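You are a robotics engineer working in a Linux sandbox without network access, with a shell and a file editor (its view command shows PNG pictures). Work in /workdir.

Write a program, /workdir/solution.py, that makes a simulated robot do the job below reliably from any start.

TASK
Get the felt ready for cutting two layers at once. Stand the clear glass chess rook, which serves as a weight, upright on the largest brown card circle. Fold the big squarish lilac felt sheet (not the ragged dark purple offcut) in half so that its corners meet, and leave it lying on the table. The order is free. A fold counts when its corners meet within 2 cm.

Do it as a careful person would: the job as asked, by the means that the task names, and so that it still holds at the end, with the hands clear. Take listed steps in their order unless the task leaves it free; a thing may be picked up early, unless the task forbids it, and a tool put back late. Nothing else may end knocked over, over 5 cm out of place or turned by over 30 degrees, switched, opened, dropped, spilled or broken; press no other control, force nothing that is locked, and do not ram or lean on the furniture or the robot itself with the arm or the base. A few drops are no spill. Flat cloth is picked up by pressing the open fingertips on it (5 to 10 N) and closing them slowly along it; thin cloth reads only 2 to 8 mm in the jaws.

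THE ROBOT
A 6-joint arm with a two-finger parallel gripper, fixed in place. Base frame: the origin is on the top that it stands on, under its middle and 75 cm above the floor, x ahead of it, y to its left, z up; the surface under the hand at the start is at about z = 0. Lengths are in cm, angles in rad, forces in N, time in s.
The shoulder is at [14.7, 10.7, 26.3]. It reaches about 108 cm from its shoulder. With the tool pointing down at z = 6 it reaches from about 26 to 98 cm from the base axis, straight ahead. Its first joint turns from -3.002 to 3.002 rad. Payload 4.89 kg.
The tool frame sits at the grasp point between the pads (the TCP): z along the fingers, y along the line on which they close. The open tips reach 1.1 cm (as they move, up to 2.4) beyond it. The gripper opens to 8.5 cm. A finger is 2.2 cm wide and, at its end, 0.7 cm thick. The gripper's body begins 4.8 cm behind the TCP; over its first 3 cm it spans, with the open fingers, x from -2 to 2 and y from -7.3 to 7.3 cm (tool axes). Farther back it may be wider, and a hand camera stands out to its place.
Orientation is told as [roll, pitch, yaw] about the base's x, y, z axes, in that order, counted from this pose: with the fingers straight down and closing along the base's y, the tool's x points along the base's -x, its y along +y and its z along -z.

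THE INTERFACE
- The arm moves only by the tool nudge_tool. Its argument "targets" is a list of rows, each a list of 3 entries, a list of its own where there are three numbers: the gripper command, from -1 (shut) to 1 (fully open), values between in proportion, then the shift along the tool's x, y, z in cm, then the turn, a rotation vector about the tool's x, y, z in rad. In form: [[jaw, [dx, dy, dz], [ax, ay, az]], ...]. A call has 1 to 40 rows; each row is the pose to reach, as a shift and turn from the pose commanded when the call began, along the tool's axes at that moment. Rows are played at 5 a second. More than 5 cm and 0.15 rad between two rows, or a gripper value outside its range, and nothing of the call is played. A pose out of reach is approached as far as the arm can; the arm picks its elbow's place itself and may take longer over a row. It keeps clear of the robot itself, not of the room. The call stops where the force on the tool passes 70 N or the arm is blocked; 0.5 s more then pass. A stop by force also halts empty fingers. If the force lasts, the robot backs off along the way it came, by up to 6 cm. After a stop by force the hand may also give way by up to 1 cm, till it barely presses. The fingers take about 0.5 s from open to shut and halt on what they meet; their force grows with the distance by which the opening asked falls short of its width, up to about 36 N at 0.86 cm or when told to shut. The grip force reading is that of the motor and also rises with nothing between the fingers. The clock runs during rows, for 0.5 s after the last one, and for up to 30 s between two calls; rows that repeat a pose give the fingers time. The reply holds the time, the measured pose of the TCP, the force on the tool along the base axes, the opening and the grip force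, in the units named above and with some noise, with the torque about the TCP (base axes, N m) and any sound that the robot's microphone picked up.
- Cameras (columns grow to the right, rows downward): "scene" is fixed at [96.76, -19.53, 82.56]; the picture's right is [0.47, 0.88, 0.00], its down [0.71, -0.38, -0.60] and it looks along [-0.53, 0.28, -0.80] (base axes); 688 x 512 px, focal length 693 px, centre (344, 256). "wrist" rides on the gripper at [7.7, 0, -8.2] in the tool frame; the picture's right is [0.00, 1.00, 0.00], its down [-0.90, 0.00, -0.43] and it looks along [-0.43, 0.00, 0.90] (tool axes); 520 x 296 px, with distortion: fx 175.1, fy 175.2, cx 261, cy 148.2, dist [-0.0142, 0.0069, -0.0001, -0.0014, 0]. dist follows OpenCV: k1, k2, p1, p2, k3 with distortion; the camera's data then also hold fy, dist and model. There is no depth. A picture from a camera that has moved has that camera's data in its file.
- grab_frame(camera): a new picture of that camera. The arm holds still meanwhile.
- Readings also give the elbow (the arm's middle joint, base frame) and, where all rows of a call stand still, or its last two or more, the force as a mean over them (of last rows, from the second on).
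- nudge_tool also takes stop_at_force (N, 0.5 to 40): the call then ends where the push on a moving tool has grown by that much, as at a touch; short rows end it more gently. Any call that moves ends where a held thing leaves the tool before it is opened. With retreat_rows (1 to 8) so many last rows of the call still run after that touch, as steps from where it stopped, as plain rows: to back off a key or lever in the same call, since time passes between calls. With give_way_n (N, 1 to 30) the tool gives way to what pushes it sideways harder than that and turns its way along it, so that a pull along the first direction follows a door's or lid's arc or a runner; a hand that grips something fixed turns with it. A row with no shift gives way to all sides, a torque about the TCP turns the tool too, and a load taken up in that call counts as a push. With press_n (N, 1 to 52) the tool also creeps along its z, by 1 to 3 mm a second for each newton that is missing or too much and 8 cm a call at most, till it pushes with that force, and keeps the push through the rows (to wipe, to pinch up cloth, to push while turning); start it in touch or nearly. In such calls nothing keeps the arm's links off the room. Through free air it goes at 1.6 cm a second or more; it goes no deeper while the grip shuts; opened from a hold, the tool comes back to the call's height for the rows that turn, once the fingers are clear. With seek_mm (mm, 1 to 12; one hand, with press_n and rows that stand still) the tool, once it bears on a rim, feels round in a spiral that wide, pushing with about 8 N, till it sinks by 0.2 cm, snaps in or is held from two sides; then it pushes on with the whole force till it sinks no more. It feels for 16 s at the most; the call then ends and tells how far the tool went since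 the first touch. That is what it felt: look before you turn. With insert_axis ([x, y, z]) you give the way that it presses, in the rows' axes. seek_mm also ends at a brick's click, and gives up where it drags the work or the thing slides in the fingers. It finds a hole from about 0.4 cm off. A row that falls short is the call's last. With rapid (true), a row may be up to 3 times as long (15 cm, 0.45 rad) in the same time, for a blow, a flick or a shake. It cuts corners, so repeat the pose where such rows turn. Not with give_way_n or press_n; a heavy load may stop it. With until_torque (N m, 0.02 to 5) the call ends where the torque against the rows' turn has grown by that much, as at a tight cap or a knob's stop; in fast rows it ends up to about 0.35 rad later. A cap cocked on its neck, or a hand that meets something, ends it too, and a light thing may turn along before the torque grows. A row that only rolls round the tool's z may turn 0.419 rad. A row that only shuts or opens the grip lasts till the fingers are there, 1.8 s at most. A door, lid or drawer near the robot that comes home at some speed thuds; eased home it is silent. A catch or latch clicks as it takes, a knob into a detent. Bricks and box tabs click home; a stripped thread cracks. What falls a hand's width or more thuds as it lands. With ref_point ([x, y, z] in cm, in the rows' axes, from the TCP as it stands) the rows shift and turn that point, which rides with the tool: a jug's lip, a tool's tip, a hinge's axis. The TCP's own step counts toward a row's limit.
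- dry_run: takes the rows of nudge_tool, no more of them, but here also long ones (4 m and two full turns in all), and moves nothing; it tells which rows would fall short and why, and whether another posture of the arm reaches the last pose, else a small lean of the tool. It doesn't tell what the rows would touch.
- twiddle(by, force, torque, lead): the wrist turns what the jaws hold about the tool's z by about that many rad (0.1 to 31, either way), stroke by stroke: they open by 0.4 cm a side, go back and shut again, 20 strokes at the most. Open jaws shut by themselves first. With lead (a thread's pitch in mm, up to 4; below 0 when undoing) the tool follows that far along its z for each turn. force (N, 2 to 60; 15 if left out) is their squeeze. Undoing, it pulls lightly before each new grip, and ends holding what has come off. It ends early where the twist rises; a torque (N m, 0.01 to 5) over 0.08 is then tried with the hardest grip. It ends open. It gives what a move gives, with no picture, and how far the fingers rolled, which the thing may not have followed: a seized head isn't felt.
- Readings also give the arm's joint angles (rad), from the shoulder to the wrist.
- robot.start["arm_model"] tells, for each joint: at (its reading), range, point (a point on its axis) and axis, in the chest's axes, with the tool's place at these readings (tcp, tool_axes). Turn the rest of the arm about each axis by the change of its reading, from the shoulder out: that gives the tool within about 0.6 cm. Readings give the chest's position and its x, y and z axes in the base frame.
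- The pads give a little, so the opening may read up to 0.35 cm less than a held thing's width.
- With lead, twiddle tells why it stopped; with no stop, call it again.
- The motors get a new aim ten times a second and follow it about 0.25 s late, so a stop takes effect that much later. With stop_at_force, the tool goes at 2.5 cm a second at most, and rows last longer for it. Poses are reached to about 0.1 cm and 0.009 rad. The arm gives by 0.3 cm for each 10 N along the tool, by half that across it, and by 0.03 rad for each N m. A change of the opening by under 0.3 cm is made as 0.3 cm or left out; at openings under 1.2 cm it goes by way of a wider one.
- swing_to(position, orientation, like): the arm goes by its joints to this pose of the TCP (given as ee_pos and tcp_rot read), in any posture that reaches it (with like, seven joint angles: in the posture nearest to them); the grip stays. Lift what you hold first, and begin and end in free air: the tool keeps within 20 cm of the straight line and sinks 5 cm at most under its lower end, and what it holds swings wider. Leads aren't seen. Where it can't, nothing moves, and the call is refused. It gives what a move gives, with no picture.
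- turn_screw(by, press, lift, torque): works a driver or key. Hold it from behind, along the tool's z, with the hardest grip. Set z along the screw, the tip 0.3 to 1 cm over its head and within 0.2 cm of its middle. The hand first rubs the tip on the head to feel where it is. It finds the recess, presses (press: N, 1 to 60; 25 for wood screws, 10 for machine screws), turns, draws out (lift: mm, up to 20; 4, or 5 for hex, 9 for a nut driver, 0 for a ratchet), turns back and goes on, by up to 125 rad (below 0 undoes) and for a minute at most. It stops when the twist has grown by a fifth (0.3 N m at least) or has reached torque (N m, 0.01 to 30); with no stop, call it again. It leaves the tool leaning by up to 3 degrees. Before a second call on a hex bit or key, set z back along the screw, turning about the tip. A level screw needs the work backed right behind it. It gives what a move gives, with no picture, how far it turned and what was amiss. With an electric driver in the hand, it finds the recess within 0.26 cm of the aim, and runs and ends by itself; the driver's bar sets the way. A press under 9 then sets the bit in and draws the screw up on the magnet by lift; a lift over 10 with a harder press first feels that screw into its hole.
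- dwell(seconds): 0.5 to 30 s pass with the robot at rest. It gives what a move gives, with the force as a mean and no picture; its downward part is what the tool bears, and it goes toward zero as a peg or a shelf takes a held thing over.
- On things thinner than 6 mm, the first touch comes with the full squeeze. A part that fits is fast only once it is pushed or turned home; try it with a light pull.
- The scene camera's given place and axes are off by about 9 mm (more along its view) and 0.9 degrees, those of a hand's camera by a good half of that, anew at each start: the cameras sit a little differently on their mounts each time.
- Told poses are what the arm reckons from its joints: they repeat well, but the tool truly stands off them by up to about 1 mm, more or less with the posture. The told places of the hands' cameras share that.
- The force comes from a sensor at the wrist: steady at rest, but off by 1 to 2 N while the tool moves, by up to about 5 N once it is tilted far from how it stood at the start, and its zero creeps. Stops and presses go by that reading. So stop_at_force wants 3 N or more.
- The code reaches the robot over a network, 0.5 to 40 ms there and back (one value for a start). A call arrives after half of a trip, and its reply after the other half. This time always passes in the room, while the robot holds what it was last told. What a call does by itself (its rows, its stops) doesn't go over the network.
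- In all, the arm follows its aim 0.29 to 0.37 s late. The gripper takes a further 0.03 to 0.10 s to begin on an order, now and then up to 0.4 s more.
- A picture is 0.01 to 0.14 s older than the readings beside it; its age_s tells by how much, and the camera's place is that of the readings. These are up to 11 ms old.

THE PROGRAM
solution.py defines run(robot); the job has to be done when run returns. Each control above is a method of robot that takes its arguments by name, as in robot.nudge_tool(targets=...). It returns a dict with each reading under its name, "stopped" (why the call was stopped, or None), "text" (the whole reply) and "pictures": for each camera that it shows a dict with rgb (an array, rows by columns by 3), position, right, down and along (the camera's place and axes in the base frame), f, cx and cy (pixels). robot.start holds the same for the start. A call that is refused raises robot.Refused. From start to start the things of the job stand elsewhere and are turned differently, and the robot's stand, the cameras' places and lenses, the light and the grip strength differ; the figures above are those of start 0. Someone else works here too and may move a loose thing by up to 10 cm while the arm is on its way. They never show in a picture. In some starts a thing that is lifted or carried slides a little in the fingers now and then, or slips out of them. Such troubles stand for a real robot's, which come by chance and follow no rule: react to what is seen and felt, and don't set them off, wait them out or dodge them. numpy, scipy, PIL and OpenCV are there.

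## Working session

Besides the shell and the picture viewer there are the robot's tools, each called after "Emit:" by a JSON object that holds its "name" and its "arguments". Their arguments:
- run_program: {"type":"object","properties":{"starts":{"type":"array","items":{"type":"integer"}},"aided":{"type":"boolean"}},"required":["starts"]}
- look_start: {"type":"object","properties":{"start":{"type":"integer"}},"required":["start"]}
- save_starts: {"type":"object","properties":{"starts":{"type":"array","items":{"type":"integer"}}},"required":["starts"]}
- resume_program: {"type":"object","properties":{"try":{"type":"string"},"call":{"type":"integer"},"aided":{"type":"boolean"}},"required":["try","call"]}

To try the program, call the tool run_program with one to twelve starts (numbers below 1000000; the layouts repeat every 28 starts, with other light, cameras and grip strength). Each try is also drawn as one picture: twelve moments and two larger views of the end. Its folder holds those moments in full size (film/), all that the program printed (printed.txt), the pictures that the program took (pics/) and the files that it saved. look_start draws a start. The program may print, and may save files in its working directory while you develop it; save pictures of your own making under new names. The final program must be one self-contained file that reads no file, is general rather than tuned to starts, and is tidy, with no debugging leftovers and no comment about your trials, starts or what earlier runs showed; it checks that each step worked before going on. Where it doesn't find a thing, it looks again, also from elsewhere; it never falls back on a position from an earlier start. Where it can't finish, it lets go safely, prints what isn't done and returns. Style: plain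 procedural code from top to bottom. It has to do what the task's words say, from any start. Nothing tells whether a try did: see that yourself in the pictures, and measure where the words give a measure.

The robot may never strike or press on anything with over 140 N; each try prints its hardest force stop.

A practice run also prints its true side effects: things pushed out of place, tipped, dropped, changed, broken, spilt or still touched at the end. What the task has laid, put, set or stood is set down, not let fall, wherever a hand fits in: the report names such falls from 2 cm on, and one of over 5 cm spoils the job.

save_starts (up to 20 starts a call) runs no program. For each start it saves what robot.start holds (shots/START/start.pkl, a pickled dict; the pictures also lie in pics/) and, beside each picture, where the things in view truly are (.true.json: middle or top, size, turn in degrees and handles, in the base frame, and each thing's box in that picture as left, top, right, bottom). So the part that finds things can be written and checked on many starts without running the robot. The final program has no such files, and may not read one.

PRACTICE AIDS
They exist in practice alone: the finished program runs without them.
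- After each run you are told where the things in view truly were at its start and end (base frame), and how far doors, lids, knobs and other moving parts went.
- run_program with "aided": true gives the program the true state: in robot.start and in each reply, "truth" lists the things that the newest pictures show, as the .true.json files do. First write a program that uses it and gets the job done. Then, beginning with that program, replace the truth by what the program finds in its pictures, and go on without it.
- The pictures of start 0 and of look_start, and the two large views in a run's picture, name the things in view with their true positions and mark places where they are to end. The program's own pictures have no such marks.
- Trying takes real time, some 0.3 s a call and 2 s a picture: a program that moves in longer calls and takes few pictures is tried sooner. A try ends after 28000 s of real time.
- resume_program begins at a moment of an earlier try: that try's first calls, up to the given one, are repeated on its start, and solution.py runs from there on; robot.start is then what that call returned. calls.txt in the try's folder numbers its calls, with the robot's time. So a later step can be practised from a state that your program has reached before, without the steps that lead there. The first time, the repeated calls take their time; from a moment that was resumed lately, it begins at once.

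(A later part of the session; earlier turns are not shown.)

Emit:
{"name": "run_program", "arguments": {"starts": [222,223,224,225,226,227,228,229,230,231,232,233]}}

```text
start 222: the program ran to its end; ended at 168 s after 106 calls; force stops 0; side effects: none; picture: runs/043_start222/film.png
truly, at the start (base frame, cm): glass chess rook middle [57.0, 8.0, 2.6], turned -20.0 degrees; large card circle middle [40.0, 0.0, 0.0], its own corners [[34.3, -5.7, 0.0], [45.7, -5.7, 0.0], [45.7, 5.7, 0.0], [34.3, 5.7, 0.0]], 100% lying open; lilac felt sheet middle [66.9, 1.0, 0.1], its own corners [[55.9, -8.6, 0.1], [77.5, -10.7, 0.2], [80.1, 10.2, 0.1], [53.6, 9.4, 0.1]], 100% lying open; craft table top [41.0, -30.8, 0.0], turned 0.0 degrees; pencil pot middle [46.5, -16.0, 4.5], turned 0.0 degrees; framed magnet board middle [32.0, -24.5, 6.4], turned 0.0 degrees; thread spool middle [55.5, -20.7, 2.4], turned 0.0 degrees; brass pattern weight middle [38.1, -29.0, 0.5], turned 14.0 degrees; thread spool middle [60.5, -20.7, 2.4], turned 0.0 degrees; thread spool middle [57.7, -16.3, 2.4], turned 0.0 degrees; wooden stuffing stick middle [54.7, -41.5, 0.9], turned -18.0 degrees; wooden spool tray middle [61.0, -18.5, 1.1], turned 2.0 degrees; thread spool middle [62.7, -16.3, 2.4], turned 0.0 degrees; bead-head pin middle [21.9, -30.0, 5.4], turned 0.0 degrees; thread spool middle [65.5, -20.7, 2.4], turned 0.0 degrees; small card circle middle [51.1, -45.4, 0.3], its own corners [[49.7, -46.8, 0.3], [52.5, -46.8, 0.3], [52.5, -44.1, 0.3], [49.7, -44.1, 0.3]], 100% lying open
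truly, at the end (base frame, cm): glass chess rook middle [39.5, 0.0, 2.5], turned -25.0 degrees; large card circle middle [40.0, 0.0, 0.0], its own corners [[34.3, -5.8, 0.0], [45.7, -5.7, 0.0], [45.7, 5.7, 0.0], [34.3, 5.7, 0.0]], 100% lying open; lilac felt sheet middle [61.7, 0.9, 1.2], its own corners [[57.1, -8.9, 0.1], [57.5, -10.3, 0.1], [55.3, 10.1, 0.2], [54.2, 9.0, 0.1]], 51% lying open; pencil pot middle [46.5, -16.0, 4.5], turned 0.0 degrees; framed magnet board middle [32.0, -24.5, 6.4], turned 0.0 degrees; thread spool middle [57.7, -16.3, 2.4], turned 0.0 degrees; thread spool middle [55.5, -20.7, 2.4], turned 0.0 degrees; thread spool middle [62.7, -16.3, 2.4], turned 0.0 degrees; thread spool middle [60.5, -20.7, 2.4], turned 0.0 degrees; wooden spool tray middle [61.0, -18.5, 1.1], turned 2.0 degrees; bead-head pin middle [21.9, -30.0, 5.4], turned 0.0 degrees; thread spool middle [65.5, -20.7, 2.4], turned 0.0 degrees; pincushion middle [21.6, -31.1, 1.7], turned 0.0 degrees
truly, parts that move: presser foot lever turns from 0 (shut) to 60 (open) degrees: 0 at the start, 0 to 0 on the way, 0 at the end
The rook stands on the large card circle.
The felt is folded; its corners meet within 1.7 cm.

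start 223: the program ran to its end; ended at 137 s after 86 calls; force stops 0; side effects: none; picture: runs/043_start223/film.png
truly, at the start (base frame, cm): glass chess rook middle [72.2, 3.7, 2.6], turned -15.0 degrees; large card circle middle [40.0, 0.0, 0.0], its own corners [[34.3, -5.7, 0.0], [45.7, -5.7, 0.0], [45.7, 5.7, 0.0], [34.3, 5.7, 0.0]], 100% lying open; lilac felt sheet middle [67.1, 1.0, 0.1], its own corners [[56.0, -8.5, 0.1], [77.6, -10.7, 0.2], [80.3, 10.1, 0.1], [53.8, 9.5, 0.1]], 100% lying open; craft table top [41.0, -30.8, 0.0], turned 0.0 degrees; pencil pot middle [46.5, -16.0, 4.5], turned 0.0 degrees; framed magnet board middle [32.0, -24.5, 6.4], turned 0.0 degrees; thread spool middle [55.5, -20.7, 2.4], turned 0.0 degrees; thread spool middle [57.7, -16.3, 2.4], turned 0.0 degrees; brass pattern weight middle [38.1, -29.0, 0.5], turned 14.0 degrees; thread spool middle [60.5, -20.7, 2.4], turned 0.0 degrees; thread spool middle [62.7, -16.3, 2.4], turned 0.0 degrees; wooden spool tray middle [61.0, -18.5, 1.1], turned 2.0 degrees; thread spool middle [65.5, -20.7, 2.4], turned 0.0 degrees; pincushion middle [21.6, -31.1, 1.7], turned 0.0 degrees; wooden stuffing stick middle [54.7, -41.5, 0.9], turned -18.0 degrees; drawing compass middle [25.1, -39.9, 0.7], turned 0.0 degrees
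truly, at the end (base frame, cm): glass chess rook middle [39.7, 0.2, 2.5], turned -16.0 degrees; large card circle middle [40.0, 0.0, 0.0], its own corners [[34.2, -5.7, 0.0], [45.7, -5.8, 0.0], [45.8, 5.6, 0.0], [34.3, 5.7, 0.0]], 100% lying open; lilac felt sheet middle [61.4, 0.9, 1.0], its own corners [[57.2, -9.0, 0.1], [56.6, -10.4, 0.4], [54.5, 10.1, 0.3], [54.1, 8.9, 0.1]], 52% lying open; craft table top [41.0, -30.8, 0.0], turned 0.0 degrees; pencil pot middle [46.5, -16.0, 4.5], turned 0.0 degrees; framed magnet board middle [32.0, -24.5, 6.4], turned 0.0 degrees; thread spool middle [57.7, -16.3, 2.4], turned 0.0 degrees; thread spool middle [55.5, -20.7, 2.4], turned 0.0 degrees; thread spool middle [62.7, -16.3, 2.4], turned 0.0 degrees; brass pattern weight middle [38.1, -29.0, 0.5], turned 14.0 degrees; thread spool middle [60.5, -20.7, 2.4], turned 0.0 degrees; wooden spool tray middle [61.0, -18.5, 1.1], turned 2.0 degrees; thread spool middle [65.5, -20.7, 2.4], turned 0.0 degrees; drawing compass middle [25.1, -39.9, 0.7], turned 0.0 degrees; pink ribbon roll middle [8.6, -29.9, 1.9], turned 0.0 degrees
truly, parts that move: presser foot slides from 0 (shut) to 9 (open) mm: 0 at the start, 0 to 0 on the way, 0 at the end
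The rook stands on the large card circle.
The felt is folded; its corners meet within 1.6 cm.

start 224: the program ran to its end; ended at 169 s after 106 calls; force stops 0; side effects: none; picture: runs/043_start224/film.png
truly, at the start (base frame, cm): glass chess rook middle [64.9, 7.8, 2.6], turned 97.0 degrees; large card circle middle [40.0, 0.0, 0.0], its own corners [[34.3, -5.7, 0.0], [45.7, -5.7, 0.0], [45.7, 5.7, 0.0], [34.3, 5.7, 0.0]], 100% lying open; lilac felt sheet middle [66.9, 0.9, 0.1], its own corners [[55.8, -8.5, 0.1], [77.4, -10.9, 0.2], [80.1, 10.0, 0.1], [53.6, 9.5, 0.1]], 100% lying open; craft table top [41.0, -30.8, 0.0], turned 0.0 degrees; pencil pot middle [46.5, -16.0, 4.5], turned 0.0 degrees; thread spool middle [57.7, -16.3, 2.4], turned 0.0 degrees; thread spool middle [55.5, -20.7, 2.4], turned 0.0 degrees; thread spool middle [62.7, -16.3, 2.4], turned 0.0 degrees; thread spool middle [60.5, -20.7, 2.4], turned 0.0 degrees; wooden spool tray middle [61.0, -18.5, 1.1], turned 2.0 degrees; framed magnet board middle [32.0, -24.5, 6.4], turned 0.0 degrees; thread spool middle [65.5, -20.7, 2.4], turned 0.0 degrees; button tin lid middle [78.5, -18.0, 3.6], turned 0.0 degrees; button middle [71.3, -28.3, 0.9], turned 30.0 degrees; button tin middle [78.5, -18.0, 1.9], turned 0.0 degrees; button dish middle [72.0, -29.5, 1.2], turned 0.0 degrees
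truly, at the end (base frame, cm): glass chess rook middle [39.9, -0.1, 2.5], turned 99.0 degrees; large card circle middle [40.0, 0.0, 0.0], its own corners [[34.3, -5.7, 0.0], [45.7, -5.7, 0.0], [45.7, 5.7, 0.0], [34.3, 5.7, 0.0]], 100% lying open; lilac felt sheet middle [61.5, 0.8, 1.0], its own corners [[57.2, -8.9, 0.1], [56.4, -10.4, 0.4], [54.6, 10.0, 0.3], [54.6, 9.1, 0.1]], 51% lying open; craft table top [41.0, -30.8, 0.0], turned 0.0 degrees; pencil pot middle [46.5, -16.0, 4.5], turned 0.0 degrees; framed magnet board middle [32.0, -24.5, 6.4], turned 0.0 degrees; thread spool middle [57.7, -16.3, 2.4], turned 0.0 degrees; thread spool middle [55.5, -20.7, 2.4], turned 0.0 degrees; thread spool middle [62.7, -16.3, 2.4], turned 0.0 degrees; thread spool middle [60.5, -20.7, 2.4], turned 0.0 degrees; wooden spool tray middle [61.0, -18.5, 1.1], turned 2.0 degrees; thread spool middle [65.5, -20.7, 2.4], turned 0.0 degrees; pincushion middle [21.6, -31.1, 1.7], turned 0.0 degrees; pink ribbon roll middle [8.6, -29.9, 1.9], turned 0.0 degrees
The rook stands on the large card circle.
The felt is folded; its corners meet within 1.7 cm.

start 225: the program ran to its end; ended at 156 s after 96 calls; force stops 0; side effects: none; picture: runs/043_start225/film.png
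truly, at the start (base frame, cm): glass chess rook middle [69.4, 5.5, 2.6], turned 1.0 degrees; large card circle middle [40.0, 0.0, 0.0], its own corners [[34.3, -5.7, 0.0], [45.7, -5.7, 0.0], [45.7, 5.7, 0.0], [34.3, 5.7, 0.0]], 100% lying open; lilac felt sheet middle [67.0, 1.0, 0.1], its own corners [[56.1, -8.6, 0.1], [77.7, -10.7, 0.2], [80.1, 10.2, 0.1], [53.7, 9.4, 0.1]], 100% lying open
truly, at the end (base frame, cm): glass chess rook middle [39.7, -0.1, 2.5], turned 0.0 degrees; large card circle middle [40.0, 0.0, 0.0], its own corners [[34.3, -5.7, 0.0], [45.7, -5.7, 0.0], [45.7, 5.7, 0.0], [34.3, 5.7, 0.0]], 100% lying open; lilac felt sheet middle [61.6, 0.9, 1.1], its own corners [[57.3, -8.9, 0.1], [56.6, -10.2, 0.6], [54.9, 10.2, 0.3], [54.6, 9.0, 0.1]], 51% lying open; pencil pot middle [46.5, -16.0, 4.5], turned 0.0 degrees; framed magnet board middle [32.0, -24.5, 6.4], turned 0.0 degrees; thread spool middle [57.7, -16.3, 2.4], turned 0.0 degrees; dome magnet middle [28.8, -26.1, 4.1], turned 0.0 degrees; crystal magnet middle [26.1, -26.2, 2.8], turned 0.0 degrees; thread spool middle [62.7, -16.3, 2.4], turned 0.0 degrees; wooden spool tray middle [61.0, -18.5, 1.1], turned 2.0 degrees; thread spool middle [65.5, -20.7, 2.4], turned 0.0 degrees
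The rook stands on the large card circle.
The felt is folded; its corners meet within 1.7 cm.

start 226: the program ran to its end; ended at 126 s after 76 calls; force stops 0; side effects: none; picture: runs/043_start226/film.png
truly, at the start (base frame, cm): glass chess rook middle [60.1, 6.4, 2.6], turned -29.0 degrees; large card circle middle [40.0, 0.0, 0.0], its own corners [[34.3, -5.7, 0.0], [45.7, -5.7, 0.0], [45.7, 5.7, 0.0], [34.3, 5.7, 0.0]], 100% lying open; lilac felt sheet middle [66.9, 0.8, 0.1], its own corners [[55.9, -8.7, 0.1], [77.5, -11.0, 0.2], [80.2, 9.9, 0.1], [53.7, 9.3, 0.1]], 100% lying open; craft table top [41.0, -30.8, 0.0], turned 0.0 degrees
truly, at the end (base frame, cm): glass chess rook middle [39.8, 0.3, 2.5], turned -29.0 degrees; large card circle middle [40.0, 0.0, 0.0], its own corners [[34.2, -5.7, 0.0], [45.7, -5.8, 0.0], [45.8, 5.7, 0.0], [34.3, 5.8, 0.0]], 100% lying open; lilac felt sheet middle [61.5, 1.0, 1.3], its own corners [[56.9, -8.7, 0.1], [56.6, -10.0, 0.1], [55.2, 10.5, 0.2], [54.7, 9.4, 0.1]], 51% lying open; craft table top [41.0, -30.8, 0.0], turned 0.0 degrees; pencil pot middle [46.5, -16.0, 4.5], turned 0.0 degrees; framed magnet board middle [32.0, -24.5, 6.4], turned 0.0 degrees; thread spool middle [57.7, -16.3, 2.4], turned 0.0 degrees; thread spool middle [55.5, -20.7, 2.4], turned 0.0 degrees; thread spool middle [62.7, -16.3, 2.4], turned 0.0 degrees; brass pattern weight middle [38.1, -29.0, 0.5], turned 14.0 degrees; thread spool middle [60.5, -20.7, 2.4], turned 0.0 degrees; wooden spool tray middle [61.0, -18.5, 1.1], turned 2.0 degrees; thread spool middle [65.5, -20.7, 2.4], turned 0.0 degrees; drawing compass middle [25.1, -39.9, 0.7], turned 0.0 degrees
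The rook stands on the large card circle.
The felt is folded; its corners meet within 1.4 cm.

start 227: the program ran to its end; ended at 143 s after 86 calls; force stops 0; side effects: none; picture: runs/043_start227/film.png
truly, at the start (base frame, cm): glass chess rook middle [69.1, -9.3, 2.6], turned -136.0 degrees; large card circle middle [35.0, 0.0, 0.0], its own corners [[29.3, -5.7, 0.0], [40.7, -5.7, 0.0], [40.7, 5.7, 0.0], [29.3, 5.7, 0.0]], 100% lying open; lilac felt sheet middle [62.0, 1.0, 0.1], its own corners [[51.0, -8.6, 0.1], [72.6, -10.7, 0.1], [75.1, 10.2, 0.1], [48.6, 9.4, 0.1]], 100% lying open; craft table top [36.0, -30.8, 0.0], turned 0.0 degrees; framed magnet board middle [27.0, -24.5, 6.4], turned 0.0 degrees; pencil pot middle [41.5, -16.0, 4.5], turned 0.0 degrees; brass pattern weight middle [33.1, -29.0, 0.5], turned 14.0 degrees; dome magnet middle [23.8, -26.1, 4.1], turned 0.0 degrees; thread spool middle [50.5, -20.7, 2.4], turned 0.0 degrees; crystal magnet middle [21.1, -26.2, 2.8], turned 0.0 degrees; wooden stuffing stick middle [49.7, -41.5, 0.9], turned -18.0 degrees; thread spool middle [52.7, -16.3, 2.4], turned 0.0 degrees; thread spool middle [55.5, -20.7, 2.4], turned 0.0 degrees; small card circle middle [46.1, -45.4, 0.3], its own corners [[44.7, -46.8, 0.3], [47.5, -46.8, 0.3], [47.5, -44.1, 0.3], [44.7, -44.1, 0.3]], 100% lying open; drawing compass middle [20.1, -39.9, 0.7], turned 0.0 degrees; wooden spool tray middle [56.0, -18.5, 1.1], turned 2.0 degrees
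truly, at the end (base frame, cm): glass chess rook middle [34.7, 0.1, 2.5], turned -136.0 degrees; large card circle middle [35.0, 0.0, 0.0], its own corners [[29.3, -5.7, 0.0], [40.7, -5.7, 0.0], [40.7, 5.7, 0.0], [29.3, 5.7, 0.0]], 100% lying open; lilac felt sheet middle [56.6, 0.7, 1.1], its own corners [[52.3, -9.3, 0.1], [52.1, -10.5, 0.1], [49.9, 9.9, 0.2], [49.2, 8.6, 0.1]], 52% lying open; craft table top [36.0, -30.8, 0.0], turned 0.0 degrees; pencil pot middle [41.5, -16.0, 4.5], turned 0.0 degrees; framed magnet board middle [27.0, -24.5, 6.4], turned 0.0 degrees; thread spool middle [52.7, -16.3, 2.4], turned 0.0 degrees; thread spool middle [50.5, -20.7, 2.4], turned 0.0 degrees; thread spool middle [57.7, -16.3, 2.4], turned 0.0 degrees; brass pattern weight middle [33.1, -29.0, 0.5], turned 14.0 degrees; thread spool middle [55.5, -20.7, 2.4], turned 0.0 degrees; wooden spool tray middle [56.0, -18.5, 1.1], turned 2.0 degrees; thread spool middle [60.5, -20.7, 2.4], turned 0.0 degrees; drawing compass middle [20.1, -39.9, 0.7], turned 0.0 degrees; pink ribbon roll middle [3.6, -29.9, 1.9], turned 0.0 degrees
The rook stands on the large card circle.
The felt is folded; its corners meet within 1.5 cm.

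start 228: the program ran to its end; ended at 145 s after 86 calls; force stops 0; side effects: none; picture: runs/043_start228/film.png
truly, at the start (base frame, cm): glass chess rook middle [79.2, 6.7, 2.6], turned 165.0 degrees; large card circle middle [40.0, 0.0, 0.0], its own corners [[34.3, -5.7, 0.0], [45.7, -5.7, 0.0], [45.7, 5.7, 0.0], [34.3, 5.7, 0.0]], 100% lying open; lilac felt sheet middle [67.0, 1.0, 0.1], its own corners [[56.0, -8.6, 0.1], [77.6, -10.7, 0.2], [80.2, 10.2, 0.1], [53.7, 9.4, 0.1]], 100% lying open; craft table top [41.0, -30.8, 0.0], turned 0.0 degrees; pencil pot middle [46.5, -16.0, 4.5], turned 0.0 degrees
truly, at the end (base frame, cm): glass chess rook middle [39.7, -0.1, 2.5], turned 163.0 degrees; large card circle middle [40.0, 0.0, 0.0], its own corners [[34.3, -5.8, 0.0], [45.8, -5.7, 0.0], [45.7, 5.8, 0.0], [34.2, 5.7, 0.0]], 100% lying open; lilac felt sheet middle [61.6, 0.8, 1.0], its own corners [[57.2, -9.0, 0.1], [56.9, -10.6, 0.7], [54.7, 9.9, 0.3], [54.3, 8.9, 0.1]], 52% lying open; craft table top [41.0, -30.8, 0.0], turned 0.0 degrees; pencil pot middle [46.5, -16.0, 4.5], turned 0.0 degrees; framed magnet board middle [32.0, -24.5, 6.4], turned 0.0 degrees; thread spool middle [57.7, -16.3, 2.4], turned 0.0 degrees; thread spool middle [55.5, -20.7, 2.4], turned 0.0 degrees; thread spool middle [62.7, -16.3, 2.4], turned 0.0 degrees; brass pattern weight middle [38.1, -29.0, 0.5], turned 14.0 degrees; thread spool middle [60.5, -20.7, 2.4], turned 0.0 degrees; wooden spool tray middle [61.0, -18.5, 1.1], turned 2.0 degrees; thread spool middle [65.5, -20.7, 2.4], turned 0.0 degrees; pincushion middle [21.6, -31.1, 1.7], turned 0.0 degrees; drawing compass middle [25.1, -39.9, 0.7], turned 0.0 degrees;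 pink ribbon roll middle [8.6, -29.9, 1.9], turned 0.0 degrees
truly, parts that move: presser foot slides from 0 (shut) to 9 (open) mm: 0 at the start, 0 to 0 on the way, 0 at the end
The rook stands on the large card circle.
The felt is folded; its corners meet within 1.6 cm.

start 229: the program ran to its end; ended at 142 s after 86 calls; force stops 0; side effects: none; picture: runs/043_start229/film.png
truly, at the start (base frame, cm): glass chess rook middle [74.2, 0.2, 2.6], turned -146.0 degrees; large card circle middle [40.0, 5.0, 0.0], its own corners [[34.3, -0.7, 0.0], [45.7, -0.7, 0.0], [45.7, 10.7, 0.0], [34.3, 10.7, 0.0]], 100% lying open; lilac felt sheet middle [67.2, 6.1, 0.1], its own corners [[56.0, -3.2, 0.1], [77.6, -5.8, 0.2], [80.5, 15.1, 0.1], [54.0, 14.8, 0.1]], 100% lying open; craft table top [41.0, -25.8, 0.0], turned 0.0 degrees
truly, at the end (base frame, cm): glass chess rook middle [39.8, 4.9, 2.5], turned -147.0 degrees; large card circle middle [40.0, 5.0, 0.0], its own corners [[34.3, -0.7, 0.0], [45.7, -0.7, 0.0], [45.7, 10.7, 0.0], [34.3, 10.7, 0.0]], 100% lying open; lilac felt sheet middle [61.7, 6.2, 1.1], its own corners [[57.2, -3.5, 0.1], [56.5, -4.9, 0.6], [55.1, 15.6, 0.3], [54.8, 14.5, 0.1]], 51% lying open; pencil pot middle [46.5, -11.0, 4.5], turned 0.0 degrees; framed magnet board middle [32.0, -19.5, 6.4], turned 0.0 degrees; thread spool middle [57.7, -11.3, 2.4], turned 0.0 degrees; dome magnet middle [28.8, -21.1, 4.1], turned 0.0 degrees; thread spool middle [55.5, -15.7, 2.4], turned 0.0 degrees; crystal magnet middle [26.1, -21.2, 2.8], turned 0.0 degrees; bead-head pin middle [23.5, -23.3, 4.8], turned 0.0 degrees; bead-head pin middle [24.4, -23.3, 3.7], turned 0.0 degrees; bead-head pin middle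 [23.4, -24.3, 5.4], turned 0.0 degrees; thread spool middle [62.7, -11.3, 2.4], turned 0.0 degrees; bead-head pin middle [21.5, -22.4, 3.9], turned 0.0 degrees; thread spool middle [60.5, -15.7, 2.4], turned 0.0 degrees; bead-head pin middle [22.6, -23.6, 3.9], turned 0.0 degrees
The rook stands on the large card circle.
The felt is folded; its corners meet within 1.7 cm.

start 230: the program ran to its end; ended at 122 s after 76 calls; force stops 0; side effects: none; picture: runs/043_start230/film.png
truly, at the start (base frame, cm): glass chess rook middle [65.7, 5.7, 2.6], turned -50.0 degrees; large card circle middle [35.0, 5.0, 0.0], its own corners [[29.3, -0.7, 0.0], [40.7, -0.7, 0.0], [40.7, 10.7, 0.0], [29.3, 10.7, 0.0]], 100% lying open; lilac felt sheet middle [62.0, 6.0, 0.1], its own corners [[50.9, -3.5, 0.1], [72.5, -5.8, 0.2], [75.2, 15.1, 0.1], [48.7, 14.5, 0.1]], 100% lying open; craft table top [36.0, -25.8, 0.0], turned 0.0 degrees; thread spool middle [55.5, -15.7, 2.4], turned 0.0 degrees; thread spool middle [57.7, -11.3, 2.4], turned 0.0 degrees; thread spool middle [60.5, -15.7, 2.4], turned 0.0 degrees; thread spool middle [52.7, -11.3, 2.4], turned 0.0 degrees; thread spool middle [50.5, -15.7, 2.4], turned 0.0 degrees; wooden spool tray middle [56.0, -13.5, 1.1], turned 2.0 degrees; pencil pot middle [41.5, -11.0, 4.5], turned 0.0 degrees; button tin lid middle [73.5, -13.0, 3.6], turned 0.0 degrees; button middle [66.3, -23.3, 0.9], turned 30.0 degrees; button dish middle [67.0, -24.5, 1.2], turned 0.0 degrees; button middle [66.3, -25.7, 0.9], turned 60.0 degrees; button middle [68.4, -24.5, 0.9], turned 0.0 degrees
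truly, at the end (base frame, cm): glass chess rook middle [34.6, 5.0, 2.5], turned -50.0 degrees; large card circle middle [35.0, 5.0, 0.0], its own corners [[29.2, -0.7, 0.0], [40.7, -0.8, 0.0], [40.8, 10.6, 0.0], [29.3, 10.8, 0.0]], 100% lying open; lilac felt sheet middle [56.5, 5.9, 1.1], its own corners [[52.1, -3.9, 0.1], [51.6, -5.2, 0.6], [49.9, 15.3, 0.4], [49.3, 14.0, 0.1]], 51% lying open; craft table top [36.0, -25.8, 0.0], turned 0.0 degrees; pencil pot middle [41.5, -11.0, 4.5], turned 0.0 degrees; framed magnet board middle [27.0, -19.5, 6.4], turned 0.0 degrees; thread spool middle [52.7, -11.3, 2.4], turned 0.0 degrees; thread spool middle [50.5, -15.7, 2.4], turned 0.0 degrees; brass pattern weight middle [33.1, -24.0, 0.5], turned 14.0 degrees; thread spool middle [57.7, -11.3, 2.4], turned 0.0 degrees; thread spool middle [55.5, -15.7, 2.4], turned 0.0 degrees; wooden spool tray middle [56.0, -13.5, 1.1], turned 2.0 degrees; thread spool middle [60.5, -15.7, 2.4], turned 0.0 degrees; pincushion middle [16.6, -26.1, 1.7], turned 0.0 degrees; drawing compass middle [20.1, -34.9, 0.7], turned 0.0 degrees
The rook stands on the large card circle.
The felt is folded; its corners meet within 1.5 cm.

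start 231: the program ran to its end; ended at 160 s after 96 calls; force stops 0; side effects: none; picture: runs/043_start231/film.png
truly, at the start (base frame, cm): glass chess rook middle [67.1, 8.1, 2.6], turned 145.0 degrees; large card circle middle [35.0, 0.0, 0.0], its own corners [[29.3, -5.7, 0.0], [40.7, -5.7, 0.0], [40.7, 5.7, 0.0], [29.3, 5.7, 0.0]], 100% lying open; lilac felt sheet middle [62.0, 0.9, 0.1], its own corners [[51.1, -8.8, 0.1], [72.7, -10.7, 0.2], [75.0, 10.2, 0.1], [48.6, 9.2, 0.1]], 100% lying open; craft table top [36.0, -30.8, 0.0], turned 0.0 degrees; pencil pot middle [41.5, -16.0, 4.5], turned 0.0 degrees; thread spool middle [52.7, -16.3, 2.4], turned 0.0 degrees; thread spool middle [57.7, -16.3, 2.4], turned 0.0 degrees; wooden spool tray middle [56.0, -18.5, 1.1], turned 2.0 degrees; thread spool middle [50.5, -20.7, 2.4], turned 0.0 degrees; thread spool middle [55.5, -20.7, 2.4], turned 0.0 degrees; thread spool middle [60.5, -20.7, 2.4], turned 0.0 degrees; button tin lid middle [73.5, -18.0, 3.6], turned 0.0 degrees; button tin middle [73.5, -18.0, 1.9], turned 0.0 degrees
truly, at the end (base frame, cm): glass chess rook middle [35.1, 0.1, 2.5], turned 145.0 degrees; large card circle middle [35.0, 0.0, 0.0], its own corners [[29.3, -5.7, 0.0], [40.7, -5.7, 0.0], [40.7, 5.7, 0.0], [29.3, 5.7, 0.0]], 100% lying open; lilac felt sheet middle [56.7, 0.5, 0.9], its own corners [[52.4, -9.4, 0.1], [52.4, -11.0, 0.5], [49.8, 9.5, 0.3], [49.2, 8.4, 0.1]], 52% lying open; craft table top [36.0, -30.8, 0.0], turned 0.0 degrees; pencil pot middle [41.5, -16.0, 4.5], turned 0.0 degrees; framed magnet board middle [27.0, -24.5, 6.4], turned 0.0 degrees; thread spool middle [52.7, -16.3, 2.4], turned 0.0 degrees; dome magnet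 middle [23.8, -26.1, 4.1], turned 0.0 degrees; thread spool middle [50.5, -20.7, 2.4], turned 0.0 degrees; crystal magnet middle [21.1, -26.2, 2.8], turned 0.0 degrees; brass pattern weight middle [33.1, -29.0, 0.5], turned 14.0 degrees; thread spool middle [57.7, -16.3, 2.4], turned 0.0 degrees; thread spool middle [55.5, -20.7, 2.4], turned 0.0 degrees; wooden spool tray middle [56.0, -18.5, 1.1], turned 2.0 degrees; thread spool middle [60.5, -20.7, 2.4], turned 0.0 degrees
truly, parts that move: presser foot slides from 0 (shut) to 9 (open) mm: 0 at the start, 0 to 0 on the way, 0 at the end
The rook stands on the large card circle.
The felt is folded; its corners meet within 1.6 cm.

start 232: the program ran to its end; ended at 123 s after 76 calls; force stops 0; side effects: none; picture: runs/043_start232/film.png
truly, at the start (base frame, cm): glass chess rook middle [59.9, 0.1, 2.6], turned -17.0 degrees; large card circle middle [40.0, 0.0, 0.0], its own corners [[34.3, -5.7, 0.0], [45.7, -5.7, 0.0], [45.7, 5.7, 0.0], [34.3, 5.7, 0.0]], 100% lying open; lilac felt sheet middle [67.0, 1.0, 0.1], its own corners [[56.0, -8.5, 0.1], [77.6, -10.7, 0.2], [80.2, 10.2, 0.1], [53.7, 9.4, 0.1]], 100% lying open; craft table top [41.0, -30.8, 0.0], turned 0.0 degrees; wooden stuffing stick middle [54.7, -41.5, 0.9], turned -18.0 degrees; framed magnet board middle [32.0, -24.5, 6.4], turned 0.0 degrees; brass pattern weight middle [38.1, -29.0, 0.5], turned 14.0 degrees; small card circle middle [51.1, -45.4, 0.3], its own corners [[49.7, -46.8, 0.3], [52.5, -46.8, 0.3], [52.5, -44.1, 0.3], [49.7, -44.1, 0.3]], 100% lying open; thread spool middle [55.5, -20.7, 2.4], turned 0.0 degrees; pencil pot middle [46.5, -16.0, 4.5], turned 0.0 degrees; medium card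 circle middle [45.7, -49.5, 0.3], its own corners [[43.5, -51.7, 0.3], [47.8, -51.7, 0.3], [47.8, -47.3, 0.3], [43.5, -47.3, 0.3]], 100% lying open; thread spool middle [60.5, -20.7, 2.4], turned 0.0 degrees; thread spool middle [57.7, -16.3, 2.4], turned 0.0 degrees; short pencil middle [35.5, -50.5, 0.7], turned 12.0 degrees; thread spool middle [65.5, -20.7, 2.4], turned 0.0 degrees; wooden spool tray middle [61.0, -18.5, 1.1], turned 2.0 degrees
truly, at the end (base frame, cm): glass chess rook middle [40.0, -0.2, 2.5], turned -16.0 degrees; large card circle middle [40.0, 0.0, 0.0], its own corners [[34.3, -5.7, 0.0], [45.7, -5.7, 0.0], [45.7, 5.7, 0.0], [34.3, 5.7, 0.0]], 100% lying open; lilac felt sheet middle [61.3, 1.0, 1.2], its own corners [[56.9, -8.8, 0.1], [56.3, -10.1, 0.1], [54.7, 10.4, 0.2], [54.3, 9.1, 0.1]], 51% lying open; craft table top [41.0, -30.8, 0.0], turned 0.0 degrees; pencil pot middle [46.5, -16.0, 4.5], turned 0.0 degrees; framed magnet board middle [32.0, -24.5, 6.4], turned 0.0 degrees; thread spool middle [57.7, -16.3, 2.4], turned 0.0 degrees; thread spool middle [55.5, -20.7, 2.4], turned 0.0 degrees; thread spool middle [62.7, -16.3, 2.4], turned 0.0 degrees; brass pattern weight middle [38.1, -29.0, 0.5], turned 14.0 degrees; thread spool middle [60.5, -20.7, 2.4], turned 0.0 degrees; wooden spool tray middle [61.0, -18.5, 1.1], turned 2.0 degrees; thread spool middle [65.5, -20.7, 2.4], turned 0.0 degrees; pincushion middle [21.6, -31.1, 1.7], turned 0.0 degrees; drawing compass middle [25.1, -39.9, 0.7], turned 0.0 degrees
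truly, parts that move: presser foot slides from 0 (shut) to 9 (open) mm: 0 at the start, 0 to 0 on the way, 0 at the end
The rook stands on the large card circle.
The felt is folded; its corners meet within 1.4 cm.

start 233: the program ran to its end; ended at 126 s after 76 calls; force stops 0; side effects: none; picture: runs/043_start233/film.png
truly, at the start (base frame, cm): glass chess rook middle [56.0, 4.7, 2.6], turned -135.0 degrees; large card circle middle [40.0, 0.0, 0.0], its own corners [[34.3, -5.7, 0.0], [45.7, -5.7, 0.0], [45.7, 5.7, 0.0], [34.3, 5.7, 0.0]], 100% lying open; lilac felt sheet middle [67.0, 1.0, 0.1], its own corners [[55.9, -8.5, 0.1], [77.5, -10.9, 0.2], [80.2, 10.0, 0.1], [53.7, 9.5, 0.1]], 100% lying open; craft table top [41.0, -30.8, 0.0], turned 0.0 degrees; bead-head pin middle [23.2, -30.1, 5.8], turned 0.0 degrees; bead-head pin middle [23.4, -29.3, 5.4], turned 0.0 degrees; bead-head pin middle [22.0, -31.3, 5.9], turned 0.0 degrees; framed magnet board middle [32.0, -24.5, 6.4], turned 0.0 degrees; bead-head pin middle [23.4, -30.6, 5.2], turned 0.0 degrees; bead-head pin middle [21.9, -30.0, 5.4], turned 0.0 degrees; bead-head pin middle [23.5, -28.3, 4.8], turned 0.0 degrees; bead-head pin middle [22.4, -30.4, 5.0], turned 0.0 degrees; bead-head pin middle [21.7, -32.7, 5.2], turned 0.0 degrees; dome magnet middle [28.8, -26.1, 4.1], turned 0.0 degrees; bead-head pin middle [22.0, -29.0, 4.8], turned 0.0 degrees; bead-head pin middle [20.8, -31.4, 5.0], turned 0.0 degrees
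truly, at the end (base frame, cm): glass chess rook middle [40.1, 0.0, 2.5], turned -130.0 degrees; large card circle middle [40.0, 0.0, 0.0], its own corners [[34.3, -5.7, 0.0], [45.7, -5.7, 0.0], [45.7, 5.7, 0.0], [34.3, 5.7, 0.0]], 100% lying open; lilac felt sheet middle [61.4, 1.0, 1.2], its own corners [[56.8, -8.7, 0.1], [56.2, -9.9, 0.1], [55.1, 10.6, 0.2], [54.6, 9.3, 0.1]], 51% lying open; craft table top [41.0, -30.8, 0.0], turned 0.0 degrees; pencil pot middle [46.5, -16.0, 4.5], turned 0.0 degrees; framed magnet board middle [32.0, -24.5, 6.4], turned 0.0 degrees; thread spool middle [57.7, -16.3, 2.4], turned 0.0 degrees; dome magnet middle [28.8, -26.1, 4.1], turned 0.0 degrees; thread spool middle [55.5, -20.7, 2.4], turned 0.0 degrees; crystal magnet middle [26.1, -26.2, 2.8], turned 0.0 degrees; bead-head pin middle [23.5, -28.3, 4.8], turned 0.0 degrees; bead-head pin middle [23.4, -29.3, 5.4], turned 0.0 degrees; thread spool middle [62.7, -16.3, 2.4], turned 0.0 degrees; brass pattern weight middle [38.1, -29.0, 0.5], turned 14.0 degrees; bead-head pin middle [23.2, -30.1, 5.8], turned 0.0 degrees; thread spool middle [60.5, -20.7, 2.4], turned 0.0 degrees
The rook stands on the large card circle.
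The felt is folded; its corners meet within 1.5 cm.
```

```bash
cd /workdir && md5sum solution.py && cat src/p*.py | md5sum && wc -l solution.py && python -c "import ast;ast.parse(open('solution.py').read())" && grep -n -i -E "truth|open\(|imwrite|pickle|debug|start [0-9]|trial" solution.py; ls runs | tail -15; ls runs/043_start233
```

```text
15e969813a4163945c5687a3ac78b2f5  solution.py
15e969813a4163945c5687a3ac78b2f5  -
889 solution.py
042_start22
042_start323
042_start9
043_start222
043_start223
043_start224
043_start225
043_start226
043_start227
043_start228
043_start229
043_start230
043_start231
043_start232
043_start233
calls.txt
film
film.png
pics
printed.txt
solution.py
```

View /workdir/runs/043_start233/film.png

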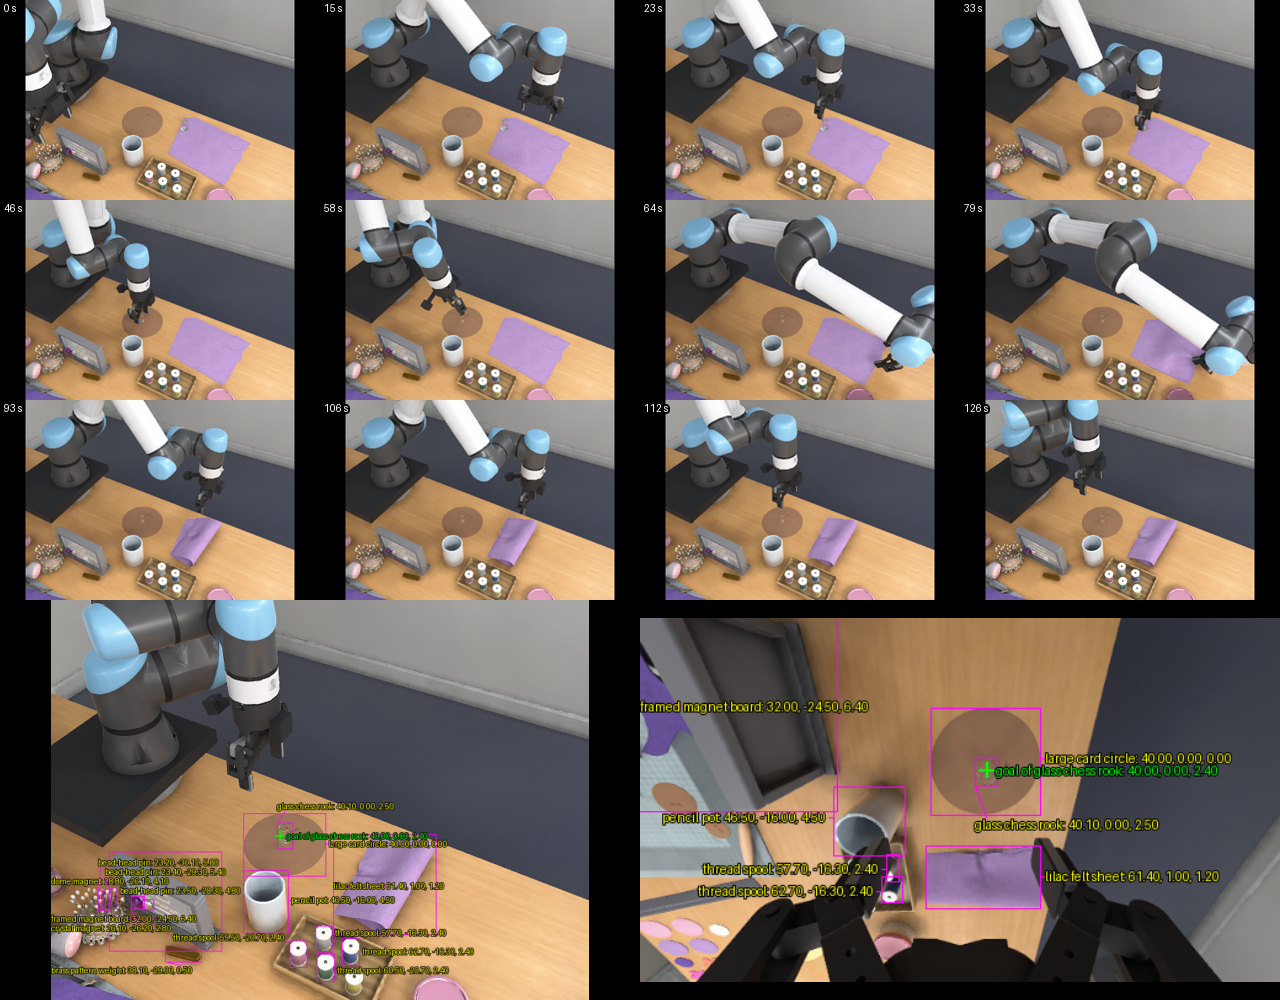

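```bash
cd /workdir && md5sum solution.py runs/043_start*/solution.py | awk '{print $1}' | sort | uniq -c; for d in runs/043_start*; do echo "$d: $(tail -n 2 $d/printed.txt | tr '\n' '|')"; done
```

```text
     13 15e969813a4163945c5687a3ac78b2f5
runs/043_start222: The rook stands on the large card circle.|The felt is folded; its corners meet within 1.7 cm.|
runs/043_start223: The rook stands on the large card circle.|The felt is folded; its corners meet within 1.6 cm.|
runs/043_start224: The rook stands on the large card circle.|The felt is folded; its corners meet within 1.7 cm.|
runs/043_start225: The rook stands on the large card circle.|The felt is folded; its corners meet within 1.7 cm.|
runs/043_start226: The rook stands on the large card circle.|The felt is folded; its corners meet within 1.4 cm.|
runs/043_start227: The rook stands on the large card circle.|The felt is folded; its corners meet within 1.5 cm.|
runs/043_start228: The rook stands on the large card circle.|The felt is folded; its corners meet within 1.6 cm.|
runs/043_start229: The rook stands on the large card circle.|The felt is folded; its corners meet within 1.7 cm.|
runs/043_start230: The rook stands on the large card circle.|The felt is folded; its corners meet within 1.5 cm.|
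runs/043_start231: The rook stands on the large card circle.|The felt is folded; its corners meet within 1.6 cm.|
runs/043_start232: The rook stands on the large card circle.|The felt is folded; its corners meet within 1.4 cm.|
runs/043_start233: The rook stands on the large card circle.|The felt is folded; its corners meet within 1.5 cm.|
```

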